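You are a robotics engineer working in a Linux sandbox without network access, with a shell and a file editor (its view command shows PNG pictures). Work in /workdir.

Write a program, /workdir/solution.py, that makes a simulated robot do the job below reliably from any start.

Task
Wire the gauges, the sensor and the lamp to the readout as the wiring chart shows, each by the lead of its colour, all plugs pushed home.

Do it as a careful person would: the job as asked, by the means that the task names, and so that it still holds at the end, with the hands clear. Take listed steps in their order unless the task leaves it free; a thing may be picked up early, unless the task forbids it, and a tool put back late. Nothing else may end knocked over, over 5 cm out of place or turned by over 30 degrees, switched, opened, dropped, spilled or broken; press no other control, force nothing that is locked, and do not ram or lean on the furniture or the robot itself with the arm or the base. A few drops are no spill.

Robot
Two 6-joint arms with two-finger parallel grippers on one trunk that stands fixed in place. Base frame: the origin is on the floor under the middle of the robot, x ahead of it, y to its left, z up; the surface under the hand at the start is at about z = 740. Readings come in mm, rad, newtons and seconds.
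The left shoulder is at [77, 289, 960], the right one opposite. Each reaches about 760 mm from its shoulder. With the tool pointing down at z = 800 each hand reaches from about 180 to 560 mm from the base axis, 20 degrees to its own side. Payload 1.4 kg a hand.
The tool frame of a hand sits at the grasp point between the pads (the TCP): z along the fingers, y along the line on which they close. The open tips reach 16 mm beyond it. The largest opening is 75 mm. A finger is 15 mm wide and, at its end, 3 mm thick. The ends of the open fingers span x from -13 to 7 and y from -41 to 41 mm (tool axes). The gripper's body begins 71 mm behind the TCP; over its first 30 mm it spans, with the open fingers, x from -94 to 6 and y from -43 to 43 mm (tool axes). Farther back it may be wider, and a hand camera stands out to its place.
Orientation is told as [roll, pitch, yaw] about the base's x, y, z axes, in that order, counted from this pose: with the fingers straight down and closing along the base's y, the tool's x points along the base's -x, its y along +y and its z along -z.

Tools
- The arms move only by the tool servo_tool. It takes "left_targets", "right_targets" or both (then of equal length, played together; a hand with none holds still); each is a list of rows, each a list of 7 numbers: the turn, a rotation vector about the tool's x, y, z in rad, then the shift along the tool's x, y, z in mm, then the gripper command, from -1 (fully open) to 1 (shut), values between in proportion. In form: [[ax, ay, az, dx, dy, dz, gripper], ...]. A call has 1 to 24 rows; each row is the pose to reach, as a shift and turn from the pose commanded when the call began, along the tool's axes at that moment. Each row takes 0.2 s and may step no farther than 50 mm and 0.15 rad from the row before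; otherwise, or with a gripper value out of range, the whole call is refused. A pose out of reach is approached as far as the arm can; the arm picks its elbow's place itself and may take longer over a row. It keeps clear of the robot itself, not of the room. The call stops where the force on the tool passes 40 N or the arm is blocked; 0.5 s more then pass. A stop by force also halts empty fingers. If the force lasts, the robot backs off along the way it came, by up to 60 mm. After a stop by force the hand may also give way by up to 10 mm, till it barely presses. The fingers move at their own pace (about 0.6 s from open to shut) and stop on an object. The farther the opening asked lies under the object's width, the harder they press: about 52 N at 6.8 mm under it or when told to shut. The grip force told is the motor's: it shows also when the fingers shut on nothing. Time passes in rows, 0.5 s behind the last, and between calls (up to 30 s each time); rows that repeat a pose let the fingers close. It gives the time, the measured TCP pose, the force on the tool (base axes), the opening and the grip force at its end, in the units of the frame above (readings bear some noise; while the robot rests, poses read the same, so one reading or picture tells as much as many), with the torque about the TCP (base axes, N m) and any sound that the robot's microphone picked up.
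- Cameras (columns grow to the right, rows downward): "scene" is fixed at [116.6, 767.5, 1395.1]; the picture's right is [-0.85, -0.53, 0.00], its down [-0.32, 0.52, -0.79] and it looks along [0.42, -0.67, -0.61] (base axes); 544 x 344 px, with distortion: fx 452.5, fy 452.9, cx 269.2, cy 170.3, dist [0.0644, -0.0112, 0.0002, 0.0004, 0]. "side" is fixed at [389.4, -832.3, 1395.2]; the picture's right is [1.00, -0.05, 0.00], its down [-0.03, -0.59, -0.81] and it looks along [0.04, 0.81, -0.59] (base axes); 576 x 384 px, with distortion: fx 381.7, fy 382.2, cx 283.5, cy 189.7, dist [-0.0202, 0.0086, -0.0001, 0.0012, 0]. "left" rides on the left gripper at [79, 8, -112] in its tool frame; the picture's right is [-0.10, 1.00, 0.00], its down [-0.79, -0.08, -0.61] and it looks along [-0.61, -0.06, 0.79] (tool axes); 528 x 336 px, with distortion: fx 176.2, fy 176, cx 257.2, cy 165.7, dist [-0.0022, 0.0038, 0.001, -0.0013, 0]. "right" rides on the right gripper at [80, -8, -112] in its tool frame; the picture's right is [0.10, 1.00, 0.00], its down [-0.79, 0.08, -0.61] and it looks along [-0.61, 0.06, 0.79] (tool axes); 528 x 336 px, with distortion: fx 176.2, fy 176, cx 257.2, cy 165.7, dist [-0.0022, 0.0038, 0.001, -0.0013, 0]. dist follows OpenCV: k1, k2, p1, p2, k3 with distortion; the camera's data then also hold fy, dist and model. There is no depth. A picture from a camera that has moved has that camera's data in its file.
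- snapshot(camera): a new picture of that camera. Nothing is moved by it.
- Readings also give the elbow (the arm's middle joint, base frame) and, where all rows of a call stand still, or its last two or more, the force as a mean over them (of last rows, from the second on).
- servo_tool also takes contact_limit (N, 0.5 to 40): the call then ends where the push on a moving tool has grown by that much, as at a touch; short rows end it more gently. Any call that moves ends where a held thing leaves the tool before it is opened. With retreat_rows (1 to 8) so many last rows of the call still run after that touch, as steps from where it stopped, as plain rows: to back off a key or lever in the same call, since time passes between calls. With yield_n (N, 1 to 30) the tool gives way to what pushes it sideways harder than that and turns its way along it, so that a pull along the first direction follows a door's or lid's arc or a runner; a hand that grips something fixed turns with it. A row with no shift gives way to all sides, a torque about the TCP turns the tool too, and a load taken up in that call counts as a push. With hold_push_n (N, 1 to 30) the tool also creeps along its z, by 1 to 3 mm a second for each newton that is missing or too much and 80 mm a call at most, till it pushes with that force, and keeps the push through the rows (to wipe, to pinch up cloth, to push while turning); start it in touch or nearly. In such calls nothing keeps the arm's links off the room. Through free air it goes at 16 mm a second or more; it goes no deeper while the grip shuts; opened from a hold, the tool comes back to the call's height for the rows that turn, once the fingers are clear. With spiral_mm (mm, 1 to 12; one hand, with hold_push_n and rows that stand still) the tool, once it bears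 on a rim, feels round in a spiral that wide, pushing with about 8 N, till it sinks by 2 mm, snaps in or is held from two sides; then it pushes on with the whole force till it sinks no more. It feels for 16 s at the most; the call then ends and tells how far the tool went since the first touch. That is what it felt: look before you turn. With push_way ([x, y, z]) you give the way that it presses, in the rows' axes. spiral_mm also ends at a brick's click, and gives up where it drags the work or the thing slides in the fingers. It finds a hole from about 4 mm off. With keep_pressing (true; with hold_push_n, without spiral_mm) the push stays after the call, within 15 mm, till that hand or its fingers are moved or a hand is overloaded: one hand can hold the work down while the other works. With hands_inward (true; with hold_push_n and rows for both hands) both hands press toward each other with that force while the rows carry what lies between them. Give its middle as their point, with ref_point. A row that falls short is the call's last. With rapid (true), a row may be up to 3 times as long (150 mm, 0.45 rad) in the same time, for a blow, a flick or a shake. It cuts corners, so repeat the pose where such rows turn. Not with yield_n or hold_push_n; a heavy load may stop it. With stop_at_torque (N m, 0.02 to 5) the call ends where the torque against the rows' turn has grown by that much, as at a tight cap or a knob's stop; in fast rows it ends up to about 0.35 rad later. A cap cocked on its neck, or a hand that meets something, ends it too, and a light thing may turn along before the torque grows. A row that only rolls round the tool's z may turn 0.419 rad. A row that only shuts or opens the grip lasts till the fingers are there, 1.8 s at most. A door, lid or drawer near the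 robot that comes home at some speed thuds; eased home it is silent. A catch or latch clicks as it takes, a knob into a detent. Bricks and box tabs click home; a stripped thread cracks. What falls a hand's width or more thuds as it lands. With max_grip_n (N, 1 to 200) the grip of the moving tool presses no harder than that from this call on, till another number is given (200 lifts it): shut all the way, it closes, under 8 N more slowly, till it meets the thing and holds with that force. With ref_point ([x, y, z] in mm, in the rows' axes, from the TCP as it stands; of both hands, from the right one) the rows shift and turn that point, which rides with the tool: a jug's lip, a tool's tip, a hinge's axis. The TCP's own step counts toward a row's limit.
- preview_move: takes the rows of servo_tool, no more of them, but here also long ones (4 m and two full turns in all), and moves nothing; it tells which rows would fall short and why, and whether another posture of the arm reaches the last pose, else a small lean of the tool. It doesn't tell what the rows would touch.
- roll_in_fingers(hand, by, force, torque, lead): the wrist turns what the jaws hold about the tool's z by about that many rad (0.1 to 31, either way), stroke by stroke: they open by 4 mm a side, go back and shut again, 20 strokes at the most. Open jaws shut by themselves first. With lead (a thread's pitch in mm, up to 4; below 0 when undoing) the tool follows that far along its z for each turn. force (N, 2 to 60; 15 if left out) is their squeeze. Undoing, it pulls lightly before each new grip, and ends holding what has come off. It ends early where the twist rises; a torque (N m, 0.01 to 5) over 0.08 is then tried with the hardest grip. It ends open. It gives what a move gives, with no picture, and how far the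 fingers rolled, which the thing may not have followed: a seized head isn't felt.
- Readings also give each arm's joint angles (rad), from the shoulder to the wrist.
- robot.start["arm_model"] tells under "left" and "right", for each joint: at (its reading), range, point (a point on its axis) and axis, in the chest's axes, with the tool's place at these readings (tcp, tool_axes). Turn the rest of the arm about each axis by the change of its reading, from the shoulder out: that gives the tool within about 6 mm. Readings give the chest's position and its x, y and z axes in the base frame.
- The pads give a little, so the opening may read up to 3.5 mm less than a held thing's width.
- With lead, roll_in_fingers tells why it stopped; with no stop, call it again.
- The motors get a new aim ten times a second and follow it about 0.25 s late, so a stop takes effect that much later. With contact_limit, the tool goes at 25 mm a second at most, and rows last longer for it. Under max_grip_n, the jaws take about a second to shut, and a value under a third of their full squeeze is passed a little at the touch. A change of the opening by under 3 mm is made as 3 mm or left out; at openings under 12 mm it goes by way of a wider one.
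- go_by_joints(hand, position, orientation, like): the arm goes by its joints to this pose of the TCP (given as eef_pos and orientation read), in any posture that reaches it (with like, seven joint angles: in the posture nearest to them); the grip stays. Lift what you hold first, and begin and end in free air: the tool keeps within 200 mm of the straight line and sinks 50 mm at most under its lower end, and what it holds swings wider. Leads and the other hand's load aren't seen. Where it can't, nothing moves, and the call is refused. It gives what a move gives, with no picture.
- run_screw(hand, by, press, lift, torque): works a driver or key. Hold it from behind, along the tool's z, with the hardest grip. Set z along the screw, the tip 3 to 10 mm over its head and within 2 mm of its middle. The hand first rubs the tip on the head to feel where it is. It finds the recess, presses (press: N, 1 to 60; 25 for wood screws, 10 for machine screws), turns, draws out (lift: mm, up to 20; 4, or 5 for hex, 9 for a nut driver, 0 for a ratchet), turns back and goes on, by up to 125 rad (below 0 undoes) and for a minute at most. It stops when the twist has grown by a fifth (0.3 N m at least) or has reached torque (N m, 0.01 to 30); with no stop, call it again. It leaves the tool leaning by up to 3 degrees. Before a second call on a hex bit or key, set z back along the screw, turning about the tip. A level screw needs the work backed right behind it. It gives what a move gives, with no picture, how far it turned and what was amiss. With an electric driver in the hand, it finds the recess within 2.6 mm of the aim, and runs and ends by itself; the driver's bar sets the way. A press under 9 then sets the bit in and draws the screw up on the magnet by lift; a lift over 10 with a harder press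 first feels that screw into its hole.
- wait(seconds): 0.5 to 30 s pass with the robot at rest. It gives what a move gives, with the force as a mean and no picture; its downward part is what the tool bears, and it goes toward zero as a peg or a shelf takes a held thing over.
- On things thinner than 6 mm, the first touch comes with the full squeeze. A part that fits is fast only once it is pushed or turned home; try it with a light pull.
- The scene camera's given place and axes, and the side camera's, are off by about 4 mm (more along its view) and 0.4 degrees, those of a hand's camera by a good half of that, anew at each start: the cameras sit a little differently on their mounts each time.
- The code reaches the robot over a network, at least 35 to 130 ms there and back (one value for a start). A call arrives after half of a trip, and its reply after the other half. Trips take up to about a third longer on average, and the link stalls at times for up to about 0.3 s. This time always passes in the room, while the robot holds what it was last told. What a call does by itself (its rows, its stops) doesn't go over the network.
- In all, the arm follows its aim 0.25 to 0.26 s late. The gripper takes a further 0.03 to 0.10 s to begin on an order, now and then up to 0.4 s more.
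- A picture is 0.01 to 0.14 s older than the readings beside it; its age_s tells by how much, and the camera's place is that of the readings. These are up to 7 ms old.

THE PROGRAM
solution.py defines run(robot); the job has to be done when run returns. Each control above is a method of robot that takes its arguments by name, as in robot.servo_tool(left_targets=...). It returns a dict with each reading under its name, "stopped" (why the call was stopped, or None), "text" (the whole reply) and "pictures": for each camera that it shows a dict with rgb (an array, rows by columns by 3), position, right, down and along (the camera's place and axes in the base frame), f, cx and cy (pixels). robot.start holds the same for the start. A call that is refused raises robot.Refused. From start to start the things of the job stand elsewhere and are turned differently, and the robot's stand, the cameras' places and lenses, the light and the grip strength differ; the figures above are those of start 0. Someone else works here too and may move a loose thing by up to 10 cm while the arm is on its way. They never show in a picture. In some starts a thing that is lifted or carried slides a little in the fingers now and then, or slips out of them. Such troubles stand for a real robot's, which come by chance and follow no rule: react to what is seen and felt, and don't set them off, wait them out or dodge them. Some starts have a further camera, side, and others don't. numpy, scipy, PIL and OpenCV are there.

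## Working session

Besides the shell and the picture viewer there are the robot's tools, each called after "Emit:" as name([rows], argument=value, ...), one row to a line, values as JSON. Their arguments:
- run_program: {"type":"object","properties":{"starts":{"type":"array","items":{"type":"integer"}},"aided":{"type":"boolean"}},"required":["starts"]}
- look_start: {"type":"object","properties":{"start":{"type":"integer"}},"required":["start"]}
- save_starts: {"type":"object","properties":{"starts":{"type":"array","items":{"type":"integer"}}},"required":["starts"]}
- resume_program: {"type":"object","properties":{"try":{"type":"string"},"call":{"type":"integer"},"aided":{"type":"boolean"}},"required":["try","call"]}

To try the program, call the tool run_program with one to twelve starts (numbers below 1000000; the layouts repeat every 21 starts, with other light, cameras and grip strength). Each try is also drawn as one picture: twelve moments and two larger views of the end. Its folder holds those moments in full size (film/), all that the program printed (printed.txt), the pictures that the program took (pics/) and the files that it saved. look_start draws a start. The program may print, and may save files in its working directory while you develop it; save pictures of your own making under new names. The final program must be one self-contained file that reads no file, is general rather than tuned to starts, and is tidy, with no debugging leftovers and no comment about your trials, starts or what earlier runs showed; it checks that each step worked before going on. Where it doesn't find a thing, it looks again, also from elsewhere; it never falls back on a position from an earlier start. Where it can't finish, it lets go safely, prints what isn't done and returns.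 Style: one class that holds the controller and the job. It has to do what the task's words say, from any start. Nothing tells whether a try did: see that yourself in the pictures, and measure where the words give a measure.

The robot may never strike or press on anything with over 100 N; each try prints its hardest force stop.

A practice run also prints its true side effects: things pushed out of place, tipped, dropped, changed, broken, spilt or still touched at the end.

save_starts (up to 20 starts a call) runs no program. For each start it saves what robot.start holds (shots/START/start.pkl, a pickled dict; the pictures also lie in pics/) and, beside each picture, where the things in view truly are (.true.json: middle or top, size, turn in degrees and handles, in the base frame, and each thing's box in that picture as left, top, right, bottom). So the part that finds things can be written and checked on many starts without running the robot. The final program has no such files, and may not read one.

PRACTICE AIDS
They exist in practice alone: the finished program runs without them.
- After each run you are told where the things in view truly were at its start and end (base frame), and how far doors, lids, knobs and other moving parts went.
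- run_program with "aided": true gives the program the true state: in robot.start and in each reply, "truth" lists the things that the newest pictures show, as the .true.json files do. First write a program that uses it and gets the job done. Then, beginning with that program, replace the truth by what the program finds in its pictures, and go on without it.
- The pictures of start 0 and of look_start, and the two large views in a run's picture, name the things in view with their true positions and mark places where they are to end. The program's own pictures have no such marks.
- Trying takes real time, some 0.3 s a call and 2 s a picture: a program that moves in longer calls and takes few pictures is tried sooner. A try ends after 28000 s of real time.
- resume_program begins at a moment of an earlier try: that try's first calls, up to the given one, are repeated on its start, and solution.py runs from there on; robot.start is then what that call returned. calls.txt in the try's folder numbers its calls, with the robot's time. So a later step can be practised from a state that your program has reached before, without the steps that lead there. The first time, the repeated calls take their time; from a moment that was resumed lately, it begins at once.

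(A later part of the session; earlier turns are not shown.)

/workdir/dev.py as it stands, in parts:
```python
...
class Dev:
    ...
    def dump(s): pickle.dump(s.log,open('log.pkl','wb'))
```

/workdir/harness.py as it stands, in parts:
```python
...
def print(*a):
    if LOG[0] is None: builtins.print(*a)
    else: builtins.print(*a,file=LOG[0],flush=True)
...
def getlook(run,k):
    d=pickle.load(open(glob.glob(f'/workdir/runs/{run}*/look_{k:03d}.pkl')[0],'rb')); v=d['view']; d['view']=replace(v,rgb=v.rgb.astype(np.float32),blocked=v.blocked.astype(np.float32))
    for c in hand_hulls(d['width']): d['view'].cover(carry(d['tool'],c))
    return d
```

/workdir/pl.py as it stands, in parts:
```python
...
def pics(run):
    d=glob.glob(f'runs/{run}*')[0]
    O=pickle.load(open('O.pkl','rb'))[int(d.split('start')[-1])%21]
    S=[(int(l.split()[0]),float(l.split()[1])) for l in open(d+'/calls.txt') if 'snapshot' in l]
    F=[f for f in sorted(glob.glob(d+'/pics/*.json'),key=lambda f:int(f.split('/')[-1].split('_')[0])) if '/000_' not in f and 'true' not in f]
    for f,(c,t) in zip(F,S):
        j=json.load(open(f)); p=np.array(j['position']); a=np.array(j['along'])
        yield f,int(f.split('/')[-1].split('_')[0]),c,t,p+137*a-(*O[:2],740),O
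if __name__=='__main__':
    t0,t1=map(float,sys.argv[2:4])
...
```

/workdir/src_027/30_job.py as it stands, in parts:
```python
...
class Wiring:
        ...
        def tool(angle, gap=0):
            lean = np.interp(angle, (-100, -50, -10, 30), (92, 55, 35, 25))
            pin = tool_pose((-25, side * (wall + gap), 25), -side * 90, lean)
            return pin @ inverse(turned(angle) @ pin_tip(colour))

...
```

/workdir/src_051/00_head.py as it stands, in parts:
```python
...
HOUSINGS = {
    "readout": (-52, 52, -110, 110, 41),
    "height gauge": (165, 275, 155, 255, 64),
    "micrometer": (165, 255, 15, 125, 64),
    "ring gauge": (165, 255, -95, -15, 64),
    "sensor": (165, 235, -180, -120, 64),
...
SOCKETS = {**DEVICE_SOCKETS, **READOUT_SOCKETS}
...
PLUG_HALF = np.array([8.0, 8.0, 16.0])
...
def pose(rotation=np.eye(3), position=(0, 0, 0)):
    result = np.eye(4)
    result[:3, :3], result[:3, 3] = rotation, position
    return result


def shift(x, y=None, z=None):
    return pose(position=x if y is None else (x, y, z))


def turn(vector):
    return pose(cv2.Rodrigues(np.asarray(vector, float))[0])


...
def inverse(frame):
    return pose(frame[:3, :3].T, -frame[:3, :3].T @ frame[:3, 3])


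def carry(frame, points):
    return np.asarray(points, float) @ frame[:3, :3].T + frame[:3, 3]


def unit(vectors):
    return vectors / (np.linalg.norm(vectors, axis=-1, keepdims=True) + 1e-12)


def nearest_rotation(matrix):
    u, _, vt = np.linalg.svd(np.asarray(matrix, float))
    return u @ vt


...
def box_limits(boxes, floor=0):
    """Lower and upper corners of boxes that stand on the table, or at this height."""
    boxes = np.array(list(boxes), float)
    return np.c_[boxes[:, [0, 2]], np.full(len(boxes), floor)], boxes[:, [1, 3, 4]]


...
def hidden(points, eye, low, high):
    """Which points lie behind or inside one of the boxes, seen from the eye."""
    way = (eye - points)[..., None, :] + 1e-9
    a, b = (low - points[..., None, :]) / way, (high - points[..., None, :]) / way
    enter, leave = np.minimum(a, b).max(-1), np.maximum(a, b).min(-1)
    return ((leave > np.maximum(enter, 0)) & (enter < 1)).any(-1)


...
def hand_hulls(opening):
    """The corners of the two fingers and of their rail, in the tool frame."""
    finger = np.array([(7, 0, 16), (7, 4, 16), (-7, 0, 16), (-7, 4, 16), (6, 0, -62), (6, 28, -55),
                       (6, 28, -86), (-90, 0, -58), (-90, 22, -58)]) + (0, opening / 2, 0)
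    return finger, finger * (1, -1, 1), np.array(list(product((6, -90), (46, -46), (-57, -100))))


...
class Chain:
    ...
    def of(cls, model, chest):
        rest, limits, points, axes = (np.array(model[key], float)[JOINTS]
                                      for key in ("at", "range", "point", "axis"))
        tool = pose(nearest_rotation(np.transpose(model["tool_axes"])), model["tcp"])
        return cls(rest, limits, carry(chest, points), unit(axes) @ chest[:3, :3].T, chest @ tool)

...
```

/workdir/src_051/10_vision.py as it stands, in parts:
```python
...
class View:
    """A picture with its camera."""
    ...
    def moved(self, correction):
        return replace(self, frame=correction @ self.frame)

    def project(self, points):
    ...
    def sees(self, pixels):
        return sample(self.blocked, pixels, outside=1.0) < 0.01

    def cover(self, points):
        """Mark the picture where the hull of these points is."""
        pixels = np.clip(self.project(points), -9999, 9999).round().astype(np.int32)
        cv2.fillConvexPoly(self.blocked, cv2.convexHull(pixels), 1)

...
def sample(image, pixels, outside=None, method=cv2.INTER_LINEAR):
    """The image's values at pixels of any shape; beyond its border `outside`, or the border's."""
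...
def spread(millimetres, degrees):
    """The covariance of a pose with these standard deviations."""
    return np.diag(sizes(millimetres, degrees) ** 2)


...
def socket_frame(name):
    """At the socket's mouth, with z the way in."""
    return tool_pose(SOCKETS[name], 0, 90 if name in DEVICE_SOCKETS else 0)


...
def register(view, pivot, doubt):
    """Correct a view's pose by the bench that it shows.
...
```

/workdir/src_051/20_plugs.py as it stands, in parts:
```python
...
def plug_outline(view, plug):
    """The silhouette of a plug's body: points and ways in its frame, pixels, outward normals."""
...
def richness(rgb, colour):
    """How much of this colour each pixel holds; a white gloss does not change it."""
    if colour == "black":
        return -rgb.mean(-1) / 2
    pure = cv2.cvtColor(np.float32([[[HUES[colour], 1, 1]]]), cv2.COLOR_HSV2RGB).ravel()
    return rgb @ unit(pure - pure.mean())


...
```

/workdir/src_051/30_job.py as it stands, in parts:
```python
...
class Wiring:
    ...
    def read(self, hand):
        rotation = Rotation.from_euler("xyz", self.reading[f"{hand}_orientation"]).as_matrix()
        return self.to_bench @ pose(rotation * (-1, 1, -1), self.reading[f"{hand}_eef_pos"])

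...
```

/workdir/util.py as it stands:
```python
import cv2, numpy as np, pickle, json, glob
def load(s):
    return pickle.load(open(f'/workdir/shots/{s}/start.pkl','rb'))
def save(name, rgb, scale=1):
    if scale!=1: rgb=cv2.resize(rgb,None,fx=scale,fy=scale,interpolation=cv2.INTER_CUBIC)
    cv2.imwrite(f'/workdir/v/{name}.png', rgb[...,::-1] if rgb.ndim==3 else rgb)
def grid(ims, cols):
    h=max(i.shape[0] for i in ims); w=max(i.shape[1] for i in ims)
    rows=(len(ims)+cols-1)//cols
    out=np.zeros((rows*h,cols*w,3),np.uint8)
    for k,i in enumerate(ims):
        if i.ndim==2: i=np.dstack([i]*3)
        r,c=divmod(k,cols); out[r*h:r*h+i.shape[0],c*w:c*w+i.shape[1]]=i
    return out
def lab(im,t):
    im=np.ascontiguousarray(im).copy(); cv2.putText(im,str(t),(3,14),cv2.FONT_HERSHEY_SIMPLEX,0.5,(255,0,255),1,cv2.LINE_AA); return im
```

```bash
cd /workdir && cat > gap.py <<'E'
from harness import *
def seen_mask(view,name,seated):
    pass
def gap1(view,name,colour):
    """edge-contrast search: returns gap, score, scale"""
    frame=socket_frame(name); mid=carry(frame,(0,0,-16))
    if (mid-view.eye)@view.frame[:3,2]<30: return None
    px=view.project(carry(frame,[(0,0,-2),(0,0,-16),(0,0,-32)]))
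    if not view.sees(px).all() or hidden(carry(frame,[(0,0,-4),(0,0,-30)]),view.eye,*box_limits(HOUSINGS.values())).any(): return None
    along=(px[2]-px[0])/30; scale=np.linalg.norm(along); across=unit(along)[::-1]*(1,-1)
    gaps=np.arange(-4,10.1,.25); side=np.arange(-1.5,1.51,.5)
    moves=(gaps[:,None,None]*along+side[:,None]*across)[:,:,None]
    best=(-1,)
    for roll in range(0,90,10):
        plug=frame@shift(0,0,-16)@turn([0,0,np.radians(roll)])
        pts,ways,rim,normals=plug_outline(view,plug)
        inside,outside=(sample(view.rgb,rim+k*normals+moves,method=cv2.INTER_CUBIC) for k in(-.8,.8))
        c=np.sqrt(np.maximum(richness(inside-outside,colour),0))*view.sees(rim)
        ends=np.abs(ways[:,2])<.5
        s=c.mean(-1); k=np.unravel_index(s.argmax(),s.shape)
        if s[k]>best[0]:
            f=ends&(pts[:,2]>0); r=ends&(pts[:,2]<0)
            best=(s[k],gaps[k[0]],scale,roll,side[k[1]],c[k][f].mean() if f.any() else 0,c[k][r].mean() if r.any() else 0,gaps[c[:,k[1]][:,f].mean(-1).argmax()] if f.any() else 0,gaps[c[:,k[1]][:,r].mean(-1).argmax()] if r.any() else 0)
    return best
E
cat > t93.py <<'E'
from gap import *
import sys
from multiprocessing import Pool
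def one(d):
    out=[]
    for f in sorted(glob.glob(d+'/look_*.pkl')):
        k=int(f[-7:-4]); L=getlook(d.split('/')[-1],k); v=L['view']
        if L['held'] is not None or v.backing<40: continue
        for name,c in L['seated'].items():
            r=gap1(v,name,c)
            if r: out.append((d[5:],k,name,v.backing,*(v.eye-SOCKETS[name]),*r))
    return out
with Pool(2) as p: R=sum(p.map(one,sorted(glob.glob('runs/048*'))),[])
pickle.dump(R,open('gaps.pkl','wb'))
for name in SOCKETS:
    A=np.array([r[3:] for r in R if r[2]==name],float)
    for lo,hi in ((.3,.45),(.45,.6),(.6,.8),(.8,3)):
        B=A[(A[:,6]>=lo)&(A[:,6]<hi)]
        if len(B): print(name,lo,len(B),'score',np.percentile(B[:,4],(5,50)).round(1),'gap',np.percentile(B[:,5],(0,5,25,50,75,95,100)),'front',np.percentile(B[:,11],(5,50,95)),'rear',np.percentile(B[:,12],(5,50,95)))
E
time python3 t93.py
```

```text
height gauge 0.3 57 score [5.2 6.2] gap [-2.8 -2.5 -1.8 -1.5 -0.8  0.5  9.2] front [-0.6  0.5  3.9] rear [-4.  -3.2 -0.2]
height gauge 0.45 28 score [5.3 6.1] gap [-2.  -1.9 -1.2 -1.  -0.1  0.8  1.5] front [-0.8  0.4  1. ] rear [-4.  -3.1  1.3]
height gauge 0.6 30 score [4.6 5.4] gap [-1.8 -1.5 -0.8 -0.5  0.2  3.1  4.2] front [-0.5  0.2  1.9] rear [-3.2 -2.4  4. ]
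height gauge 0.8 8 score [4.7 5.3] gap [-0.2 -0.2  0.2  0.9  1.9  2.6  2.8] front [-0.1  0.8  1.2] rear [-0.2  1.5  3.2]
micrometer 0.3 39 score [4.7 6.1] gap [-3.8 -3.  -2.2 -1.5 -1.2 -0.5 -0.2] front [-0.8  0.2  1.2] rear [-4.  -4.  -0.7]
micrometer 0.45 196 score [4.8 6. ] gap [-3.  -2.  -1.2 -0.8 -0.5 -0.2  1.5] front [-0.5  0.2  1.1] rear [-4.  -3.  -1.7]
micrometer 0.6 48 score [5.3 6.1] gap [-1.8 -1.5 -1.  -0.8 -0.7 -0.2  0. ] front [-0.2  0.2  0.9] rear [-4.  -3.  -1.5]
micrometer 0.8 19 score [4.7 5.4] gap [-1.2 -0.8 -0.5 -0.2 -0.2  0.2  0.2] front [-0.8  0.   0.8] rear [-4.  -1.8 -0.2]
ring gauge 0.3 27 score [4.3 4.8] gap [-4.  -3.5 -3.  -2.5 -1.4 -0.2  0.5] front [-0.2  0.5  1.7] rear [-4.  -4.  -3.3]
ring gauge 0.45 73 score [4.3 4.8] gap [-3.  -2.4 -1.2 -0.8 -0.5  0.   0.5] front [-0.5  0.2  1.1] rear [-4.  -2.8 -1.2]
ring gauge 0.6 28 score [3.8 4.5] gap [-3.2 -3.1 -2.1 -1.  -0.2  0.2  0.8] front [-0.5  0.5  1.7] rear [-4.  -1.9 -0.8]
ring gauge 0.8 14 score [3.2 4.2] gap [-4.  -3.  -1.9 -1.4 -0.2  0.1  0.2] front [0.  0.2 4.5] rear [-4.  -3.8 -0.7]
sensor 0.3 26 score [2.1 3. ] gap [-2.8 -1.2  0.   0.6  1.2  9.8 10. ] front [-3.4  0.5  7.6] rear [-3.3 -0.4  8.9]
sensor 0.45 112 score [3. 4.] gap [-2.  -0.2  0.2  0.5  1.   1.7 10. ] front [0.  0.8 2.2] rear [-2.9  0.   1.1]
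sensor 0.6 48 score [2.4 3.5] gap [-4.  -2.6 -0.5 -0.1  0.2  0.5  9.8] front [-0.2  0.2  0.9] rear [-2.8 -0.8  5.6]
sensor 0.8 47 score [2.2 2.9] gap [-4.  -4.  -2.9 -0.2  0.   0.8  0.8] front [-2.3  0.2  0.8] rear [-4.  -1.5  6.5]
lamp 0.3 12 score [5.5 5.9] gap [-3.  -2.7 -2.1 -1.9 -1.7 -1.  -1. ] front [0.  0.5 1.5] rear [-4.  -4.  -3.9]
lamp 0.45 23 score [5.3 6.1] gap [-1.5 -1.2 -1.  -0.5  1.1  2.2  2.2] front [0.  0.8 1.7] rear [-3.8 -2.5  2.5]
lamp 0.6 12 score [5.3 5.8] gap [-0.8 -0.6 -0.2  0.2  0.5  0.9  1. ] front [-0.1  0.5  1. ] rear [-2.8 -0.9  0.8]
1 0.3 28 score [1.3 4.1] gap [-4.  -1.   0.5  1.5  4.9 10.  10. ] front [-0.6  1.5 10. ] rear [-2.2  1.5 10. ]
1 0.45 23 score [3.9 4.7] gap [-3.5 -1.6 -0.1  0.2  0.5  1.7 10. ] front [-0.2  0.8  2.9] rear [-4.  -2.2  0.7]
1 0.6 12 score [3.4 4. ] gap [-0.5 -0.4 -0.2  0.   0.3  0.9  1. ] front [-0.5  0.2  1.4] rear [-1.1 -0.6  0.6]
2 0.3 55 score [2.2 5.1] gap [-1.8 -0.8  0.2  0.8  1.8  2.8  4.5] front [-2.3  0.8  4.6] rear [-3.3  0.2  2.5]
2 0.45 58 score [2.5 5.1] gap [-4.  -3.3 -2.   0.   0.8  2.2 10. ] front [-3.5  1.   5.6] rear [-4. -2.  0.]
2 0.6 5 score [3.3 4. ] gap [-0.5 -0.5 -0.2  0.2  1.2  3.4  4. ] front [-0.1  0.8  4.8] rear [-1.2  0.   0.2]
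2 0.8 14 score [3.3 4.8] gap [-2.8 -1.9 -0.2  4.1  5.2  6.8  7.8] front [-0.9  4.5  5.8] rear [-4.  -2.5 -1.2]
3 0.3 80 score [3.  4.9] gap [-3.2 -0.5  0.   0.8  1.8  4.2  8.5] front [-0.3  1.1  6.3] rear [-3.8 -0.2  3.2]
3 0.45 57 score [1.8 4.9] gap [-3.8 -1.5 -0.5 -0.2  0.8  3.5 10. ] front [-3.   1.2  9.5] rear [-4.  -1.   1.8]
3 0.8 127 score [3.  3.9] gap [-4.  -2.7 -0.8 -0.2  1.2  8.8 10. ] front [-1.   0.5  9.8] rear [-4.  -4.   0.2]
TRIG 0.3 30 score [3.4 4.2] gap [-2.2 -1.9 -0.7 -0.1  0.2  1.3  2.5] front [-1.6  0.2  1.6] rear [-4.  -0.5  1.6]
TRIG 0.45 26 score [2.2 4. ] gap [-1.8 -1.4 -0.8  0.2  0.8  1.4  2. ] front [-0.2  0.2  1.7] rear [-3.9 -0.4  9.8]
TRIG 0.6 53 score [2.6 4.1] gap [-2.8 -1.9 -1.2 -1.  -0.5 -0.1  5.5] front [-1.  -0.5  1.6] rear [-3.9 -2.   0.8]
TRIG 0.8 17 score [3.1 3.7] gap [-1.5 -1.1 -0.8 -0.5 -0.2  1.5  1.8] front [-0.8  0.   2.8] rear [-2.5 -1.8  1.1]
OUT 0.3 12 score [5.3 6.2] gap [-1.2 -0.3  0.8  0.8  1.   2.6  4.2] front [0.6 0.9 2.2] rear [-1.6  0.2  3.4]
OUT 0.45 12 score [3.6 4.6] gap [-0.2 -0.2 -0.2  0.   0.1  0.7  1. ] front [0.1 0.5 1.6] rear [-4.  -0.9  4.1]
OUT 0.6 12 score [5.4 6.1] gap [-1.5 -1.2 -0.6 -0.2  0.1  0.6  0.8] front [-0.4  0.2  1. ] rear [-2.6 -1.5 -0.8]
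real	0m16.868s
user	0m29.494s
sys	0m0.927s
```

```bash
cd /workdir && cat > reg2.py <<'E'
from gap import *
import json,sys,pl
from PIL import Image
from multiprocessing import Pool
def mount(hand):
    s=1 if hand=='left' else -1
    return pose(nearest_rotation(np.array([[-.1*s,1,0],[-.79,-.08*s,-.61],[-.61,-.06*s,.79]]).T),(79.5,8*s,-112))
def load(a):
    f,n,c,t,tcp,O=a; j=json.load(open(f)); hand='left' if 'left' in f.split('/')[-1] else 'right'
    j['rgb']=np.array(Image.open(f[:-4]+'png').convert('RGB'))
    v=View.of(j).moved(shift(-O[0],-O[1],-740)); tool=v.frame@inverse(mount(hand))
    for cs in hand_hulls(30): v.cover(carry(tool,cs))
    best=None
    for d in (spread(6,2.5),spread(3,1.5)):
        corr,cov,b=register(v,tool[:3,3],d); v=v.moved(corr); tool=corr@tool
    v=replace(v,backing=b,rgb=v.rgb.astype(np.uint8),blocked=v.blocked.astype(np.uint8))
    return n,c,t,v
def views(run):
    return [(n,c,t,replace(v,rgb=v.rgb.astype(np.float32),blocked=v.blocked.astype(np.float32))) for n,c,t,v in pickle.load(open(f'v/views_{run}.pkl','rb'))]
if __name__=='__main__':
  for run in sys.argv[1:]:
    A=[a for a in pl.pics(run) if a[4][2]>140 and abs(a[4][1])<320 and a[3]>80]
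    with Pool(2) as p: pickle.dump(p.map(load,A),open(f'v/views_{run}.pkl','wb'))
E
time python3 reg2.py 051_start171 051_start175 041_start117 041_start118; cat > t94.py <<'E'
from reg2 import *
for run,names in (('051_start171',(('sensor','black'),('TRIG','black'))),('051_start175',(('micrometer','red'),)),('041_start117',(('OUT','orange'),)),('041_start118',(('1','blue'),))):
  for name,col in names:
    print(run,name,end=': ')
    for n,c,t,v in views(run):
        r=gap1(v,name,col)
        if r and r[0]>3 and r[2]>.3 and v.backing>40: print('[c%d s%.2f f%.1f/%.1f r%.1f]'%(c,r[2],r[7],r[5],r[8]),end=' ')
    print()
E
python3 t94.py
```

```text
real	1m48.270s
user	3m4.140s
sys	0m20.278s
Traceback (most recent call last):
  File "/workdir/t94.py", line 4, in <module>
    print(run,name,end=': ')
    ~~~~~^^^^^^^^^^^^^^^^^^^
TypeError: print() got an unexpected keyword argument 'end'
```

```bash
cd /workdir && sed -i '1a from builtins import print' t94.py && python3 t94.py
```

```text
051_start171 sensor: [c287 s0.64 f0.2/3.5 r-1.0] [c290 s0.49 f0.2/4.4 r0.0] [c332 s0.64 f-0.2/3.4 r-1.2] [c335 s0.49 f0.2/4.1 r0.0] [c522 s0.65 f0.0/2.6 r-1.5] [c525 s0.49 f1.0/4.2 r0.8] [c542 s0.49 f1.0/4.4 r0.0] [c583 s0.49 f0.5/4.2 r0.2] [c606 s0.49 f3.2/3.6 r2.0] [c658 s0.49 f3.8/4.2 r3.8] [c711 s0.50 f3.8/4.2 r3.8] [c730 s0.59 f3.0/4.0 r3.5] [c763 s0.49 f3.2/3.6 r3.5] [c813 s0.55 f2.5/2.9 r3.5] [c816 s0.45 f3.2/3.8 r3.0] [c823 s0.55 f3.0/2.7 r4.2] [c826 s0.50 f3.5/3.9 r3.0] [c876 s0.49 f3.8/3.9 r3.8] [c879 s0.68 f2.5/3.8 r2.5] [c883 s0.41 f3.0/3.5 r4.0] [c886 s0.49 f3.8/3.7 r3.5] 
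051_start171 TRIG: [c658 s0.77 f1.5/2.9 r2.2] [c711 s0.79 f2.5/3.5 r4.8] [c730 s0.46 f4.0/2.8 r0.0] [c763 s0.77 f2.0/2.9 r2.0] [c813 s0.42 f-4.0/2.4 r7.8] [c816 s0.32 f9.8/3.2 r7.8] [c823 s0.42 f-1.5/2.5 r8.5] [c826 s0.78 f10.0/2.8 r3.8] [c876 s0.47 f-4.0/3.3 r4.0] [c883 s0.38 f-1.5/2.5 r7.8] [c886 s0.79 f-3.0/2.1 r3.0] 
051_start175 micrometer: [c58 s0.64 f-0.2/6.5 r-4.0] [c61 s0.52 f1.0/5.6 r-2.8] [c110 s0.52 f0.8/5.6 r-2.5] [c122 s0.53 f0.0/5.5 r-4.0] [c129 s0.53 f0.5/5.6 r-2.8] [c141 s0.54 f0.0/5.9 r-4.0] [c157 s0.53 f-0.5/6.4 r-4.0] [c164 s0.52 f0.5/5.8 r-3.0] [c183 s0.51 f3.2/5.7 r0.0] [c195 s0.53 f3.5/6.4 r-3.0] [c218 s0.53 f3.8/5.6 r0.5] [c230 s0.53 f2.8/6.4 r-4.0] [c280 s0.56 f3.0/6.5 r-4.0] [c283 s0.53 f3.8/5.6 r0.5] [c333 s0.58 f3.2/6.7 r0.0] [c397 s0.46 f2.2/7.0 r-2.0] [c400 s0.60 f2.8/7.1 r0.5] [c417 s0.60 f3.2/6.6 r-0.5] [c448 s0.58 f3.0/6.7 r0.0] [c575 s0.55 f2.2/7.1 r-3.0] [c578 s0.59 f3.2/6.6 r0.5] [c596 s0.65 f3.0/5.9 r-3.5] [c613 s0.68 f3.2/6.0 r-2.8] [c639 s0.54 f2.2/7.0 r-2.5] [c642 s0.59 f3.5/6.7 r0.8] [c692 s0.59 f3.0/6.1 r1.0] [c774 s0.59 f3.2/6.9 r0.5] [c798 s0.60 f3.5/6.6 r0.2] [c847 s0.40 f2.8/5.9 r-4.0] [c850 s0.53 f3.0/5.3 r0.0] [c854 s0.43 f2.5/7.0 r-0.2] [c857 s0.60 f3.2/6.5 r1.0] 
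041_start117 OUT: [c774 s0.51 f0.5/4.1 r-3.8] [c781 s0.36 f3.5/5.7 r-3.0] [c784 s0.69 f2.2/6.3 r-4.0] 
041_start118 1: [c610 s0.50 f-2.0/2.9 r4.2] [c641 s0.37 f2.0/4.4 r2.5] [c644 s0.72 f1.8/3.7 r2.2] [c648 s0.50 f2.5/4.1 r4.2] 
```

```bash
cd /workdir && cat > t95.py <<'E'
from reg2 import *
import util
ims=[]
for run,name,cs in (('051_start171','TRIG',(711,730,763,813,876,883)),('041_start117','OUT',(781,784)),('041_start118','1',(641,644))):
    for n,c,t,v in views(run):
        if c in cs:
            u=v.project(np.array(SOCKETS[name],float)+(0,0,12)); k=6
            im=cv2.getRectSubPix((255*(v.rgb/255)**.7).astype(np.uint8),(64,64),tuple(map(float,u)))[::-1,::-1]
            ims.append(util.lab(cv2.resize(im,None,fx=k,fy=k,interpolation=cv2.INTER_CUBIC),f'{run[-3:]} {c}'))
util.save('a',util.grid(ims,4))
E
python3 t95.py
```

```text
(no output)
```

View /workdir/v/a.png

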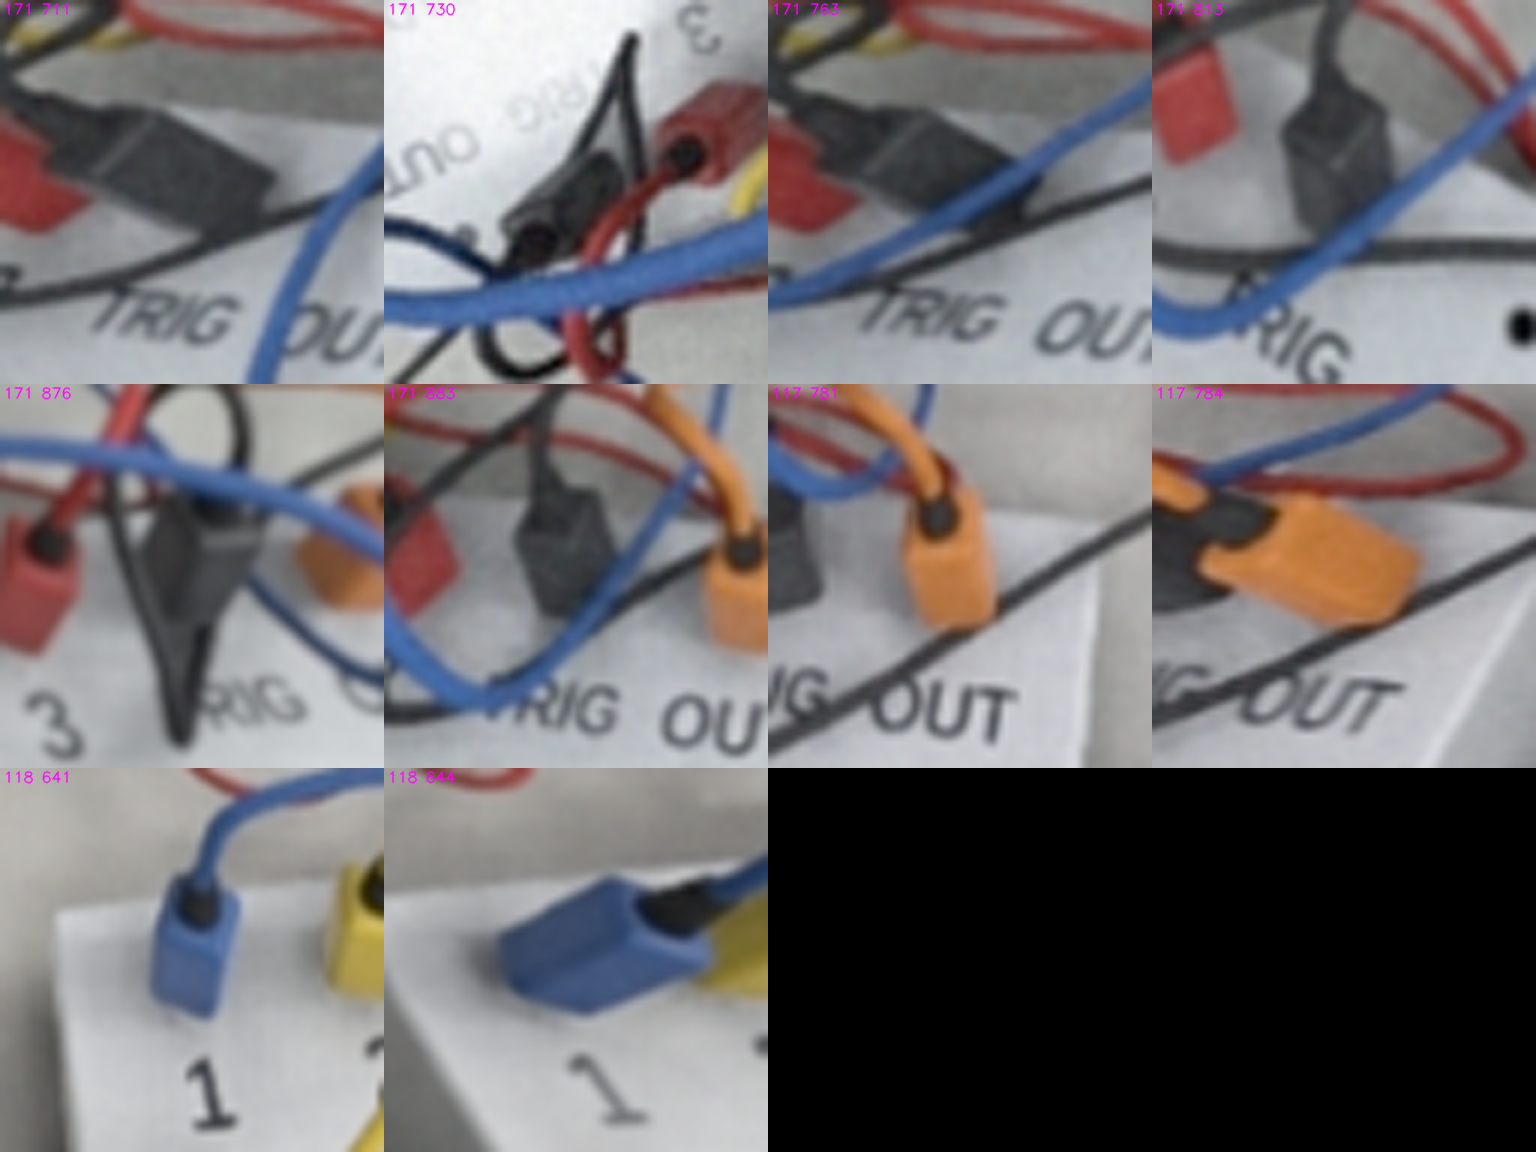

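```bash
cd /workdir && cat > gap2.py <<'E'
from reg2 import *
from builtins import print
GAPS=np.arange(-2,7.1,.25)
def gap_evidence(view,name,colour,K=.8):
    frame=socket_frame(name); scores=np.zeros((9,len(GAPS)))
    line=carry(frame,[(0,0,-3),(0,0,-13)]); ends=view.project(line)
    if not view.sees(ends).all() or hidden(line,view.eye,*box_limits(HOUSINGS.values())).any(): return scores
    along=(ends[1]-ends[0])/10
    moves=(GAPS[:,None,None]*along+np.outer(np.linspace(-1,1,5),unit(along)[::-1]*(1,-1)))[:,:,None]
    for k in range(9):
        points,ways,rim,normals=plug_outline(view,frame@shift(0,0,-PLUG_HALF[2])@turn([0,0,np.radians(10*k)]))
        inside,outside=(sample(view.rgb,rim+s*normals+moves,method=cv2.INTER_CUBIC) for s in(-K,K))
        contrast=np.sqrt(np.maximum(richness(inside-outside,colour),0))
        sides=np.abs(ways[:,2])>.5
        parts=[part&(points[:,2]>-5)&view.sees(rim) for part in (sides,~sides)]
        scores[k]=sum(contrast@part/max(part.sum(),1) for part in parts).max(1)
    return scores*np.linalg.norm(along)
def verdict(S):
    c=S.max(0); return GAPS[c.argmax()],c[GAPS>=2].max()-c[GAPS<=.75].max(),c.max()
def finals(d):
    K=sorted(int(f[-7:-4]) for f in glob.glob(d+'/look_*.pkl'))[-4:]
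    if 'All plugs' not in open(d+'/log.txt').read() or len(K)<4: return []
    Ls=[getlook(d.split('/')[-1],k) for k in K]; out=[]
    W={m[1]:[float(x) for x in m[2].split()] for m in re.finditer(r'WATCH \d+ (.*?) \[(.*?)\]',open(d+'/log.txt').read())}
    for name,c in Ls[-1]['seated'].items():
        E=[gap_evidence(L['view'],name,c) for L in Ls if L['view'].backing>40]
        out.append((d[5:],name,W.get(name,[0,0,0])[2],*verdict(sum(E)),[float(verdict(e)[0]) if e.any() else None for e in E]))
    return out
if __name__=='__main__':
    with Pool(2) as p: R=sum(p.map(finals,[d for r in ('037','038','039','040','047','048') for d in sorted(glob.glob(f'runs/{r}*')) if os.path.exists(d+'/log.txt')]),[])
    for name in SOCKETS:
        A=np.array([r[3:6] for r in R if r[1]==name]); print(name,len(A),'gap',np.percentile(A[:,0],(0,5,50,95,100)),'margin',np.percentile(A[:,1],(0,50,95,100)),'top',np.percentile(A[:,2],(0,50)))
    for r in R:
        if r[3]>1.2 or r[2]<-1.5: print(r[:3],np.round(r[3:6],2),r[6])
    for run,names in (('051_start171',(('sensor','black'),('TRIG','black'))),('051_start175',(('micrometer','red'),)),('041_start117',(('OUT','orange'),)),('041_start118',(('1','blue'),))):
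        for name,col in names:
            E=[gap_evidence(v[3],name,col) for v in views(run)[-4:]]
            print(run,name,np.round(verdict(sum(E)),2),[float(verdict(e)[0]) if e.any() else None for e in E])
E
time python3 gap2.py
```

```text
multiprocessing.pool.RemoteTraceback: 
"""
Traceback (most recent call last):
  File "/workdir/gap2.py", line 27, in finals
    out.append((d[5:],name,W.get(name,[0,0,0])[2],*verdict(sum(E)),[float(verdict(e)[0]) if e.any() else None for e in E]))
                                                   ~~~~~~~^^^^^^^^
  File "/workdir/gap2.py", line 19, in verdict
    c=S.max(0); return GAPS[c.argmax()],c[GAPS>=2].max()-c[GAPS<=.75].max(),c.max()
      ^^^^^
AttributeError: 'int' object has no attribute 'max'
"""

The above exception was the direct cause of the following exception:

Traceback (most recent call last):
  File "/workdir/gap2.py", line 30, in <module>
    with Pool(2) as p: R=sum(p.map(finals,[d for r in ('037','038','039','040','047','048') for d in sorted(glob.glob(f'runs/{r}*')) if os.path.exists(d+'/log.txt')]),[])
                             ~~~~~^^^^^^^^^^^^^^^^^^^^^^^^^^^^^^^^^^^^^^^^^^^^^^^^^^^^^^^^^^^^^^^^^^^^^^^^^^^^^^^^^^^^^^^^^^^^^^^^^^^^^^^^^^^^^^^^^^^^^^^^^^^^^^^^^^^^
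AttributeError: 'int' object has no attribute 'max'

real	0m4.113s
user	0m6.824s
sys	0m0.171s
```

```bash
cd /workdir; ls; wc -l src/*; cat gap2.py
```

```text
Cs.pkl
O.pkl
__pycache__
ba.py
build.sh
cam.py
dev.py
e.py
e36.py
e37.py
e38.py
e39.py
e40.py
e41.py
e42.py
e43.py
ed1.py
fitrig.py
gap.py
gap2.py
gaps.pkl
handfit.py
harness.py
heldset.pkl
kin.py
lay.py
lg.py
lg.sh
lg2.py
lg3.py
m0.txt
m1.txt
maps.py
mock.py
o1.txt
o2.txt
pics
pl.py
probe1.py
probe2.py
reg2.py
replay.py
rig.pkl
runs
sh2.py
sh3.py
sheet.py
shots
show.py
solution.py
src
src_025
src_027
src_029
src_030
src_031
src_033
src_035
src_036
src_037
src_038
src_039
src_041
src_047
src_048
src_051
start0
stub.py
stub_res.py
stub_st.py
t1.py
t10.py
t11.py
t12.py
t13.py
t14.py
t15.py
t16.py
t17.py
t18.py
t19.py
t2.py
t20.py
t21.py
t22.py
t23.py
t24.py
t3.py
t30.py
t31.py
t32.py
t33.py
t34.py
t35.py
t36.py
t37.py
t38.py
t39.py
t4.py
t40.py
t41.py
t42.py
t43.py
t44.py
t45.py
t46.py
t47.py
t48.py
t49.py
t5.py
t50.py
t51.py
t52.py
t53.py
t54.py
t55.py
t56.py
t57.py
t58.py
t59.py
t6.py
t60.py
t61.py
t62.py
t63.py
t64.py
t65.py
t66.py
t67.py
t68.py
t69.py
t7.out
t7.py
t70.py
t71.py
t72.py
t73.py
t74.py
t75.py
t76.py
t77.py
t78.py
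t79.py
t8.py
t80.py
t81.py
t82.py
t83.py
t84.py
t85.py
t86.py
t87.py
t88.py
t88b.py
t89.py
t9.py
t90.py
t91.py
t92.py
t93.py
t94.py
t95.py
util.py
v
vps.pkl
wiring.py
  379 src/00_head.py
  285 src/10_vision.py
  320 src/20_plugs.py
  955 src/30_job.py
    4 src/40_run.py
 1943 total
from reg2 import *
from builtins import print
GAPS=np.arange(-2,7.1,.25)
def gap_evidence(view,name,colour,K=.8):
    frame=socket_frame(name); scores=np.zeros((9,len(GAPS)))
    line=carry(frame,[(0,0,-3),(0,0,-13)]); ends=view.project(line)
    if not view.sees(ends).all() or hidden(line,view.eye,*box_limits(HOUSINGS.values())).any(): return scores
    along=(ends[1]-ends[0])/10
    moves=(GAPS[:,None,None]*along+np.outer(np.linspace(-1,1,5),unit(along)[::-1]*(1,-1)))[:,:,None]
    for k in range(9):
        points,ways,rim,normals=plug_outline(view,frame@shift(0,0,-PLUG_HALF[2])@turn([0,0,np.radians(10*k)]))
        inside,outside=(sample(view.rgb,rim+s*normals+moves,method=cv2.INTER_CUBIC) for s in(-K,K))
        contrast=np.sqrt(np.maximum(richness(inside-outside,colour),0))
        sides=np.abs(ways[:,2])>.5
        parts=[part&(points[:,2]>-5)&view.sees(rim) for part in (sides,~sides)]
        scores[k]=sum(contrast@part/max(part.sum(),1) for part in parts).max(1)
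    return scores*np.linalg.norm(along)
def verdict(S):
    c=S.max(0); return GAPS[c.argmax()],c[GAPS>=2].max()-c[GAPS<=.75].max(),c.max()
def finals(d):
    K=sorted(int(f[-7:-4]) for f in glob.glob(d+'/look_*.pkl'))[-4:]
    if 'All plugs' not in open(d+'/log.txt').read() or len(K)<4: return []
    Ls=[getlook(d.split('/')[-1],k) for k in K]; out=[]
    W={m[1]:[float(x) for x in m[2].split()] for m in re.finditer(r'WATCH \d+ (.*?) \[(.*?)\]',open(d+'/log.txt').read())}
    for name,c in Ls[-1]['seated'].items():
        E=[gap_evidence(L['view'],name,c) for L in Ls if L['view'].backing>40]
        out.append((d[5:],name,W.get(name,[0,0,0])[2],*verdict(sum(E)),[float(verdict(e)[0]) if e.any() else None for e in E]))
    return out
if __name__=='__main__':
    with Pool(2) as p: R=sum(p.map(finals,[d for r in ('037','038','039','040','047','048') for d in sorted(glob.glob(f'runs/{r}*')) if os.path.exists(d+'/log.txt')]),[])
    for name in SOCKETS:
        A=np.array([r[3:6] for r in R if r[1]==name]); print(name,len(A),'gap',np.percentile(A[:,0],(0,5,50,95,100)),'margin',np.percentile(A[:,1],(0,50,95,100)),'top',np.percentile(A[:,2],(0,50)))
    for r in R:
        if r[3]>1.2 or r[2]<-1.5: print(r[:3],np.round(r[3:6],2),r[6])
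    for run,names in (('051_start171',(('sensor','black'),('TRIG','black'))),('051_start175',(('micrometer','red'),)),('041_start117',(('OUT','orange'),)),('041_start118',(('1','blue'),))):
        for name,col in names:
            E=[gap_evidence(v[3],name,col) for v in views(run)[-4:]]
            print(run,name,np.round(verdict(sum(E)),2),[float(verdict(e)[0]) if e.any() else None for e in E])
```

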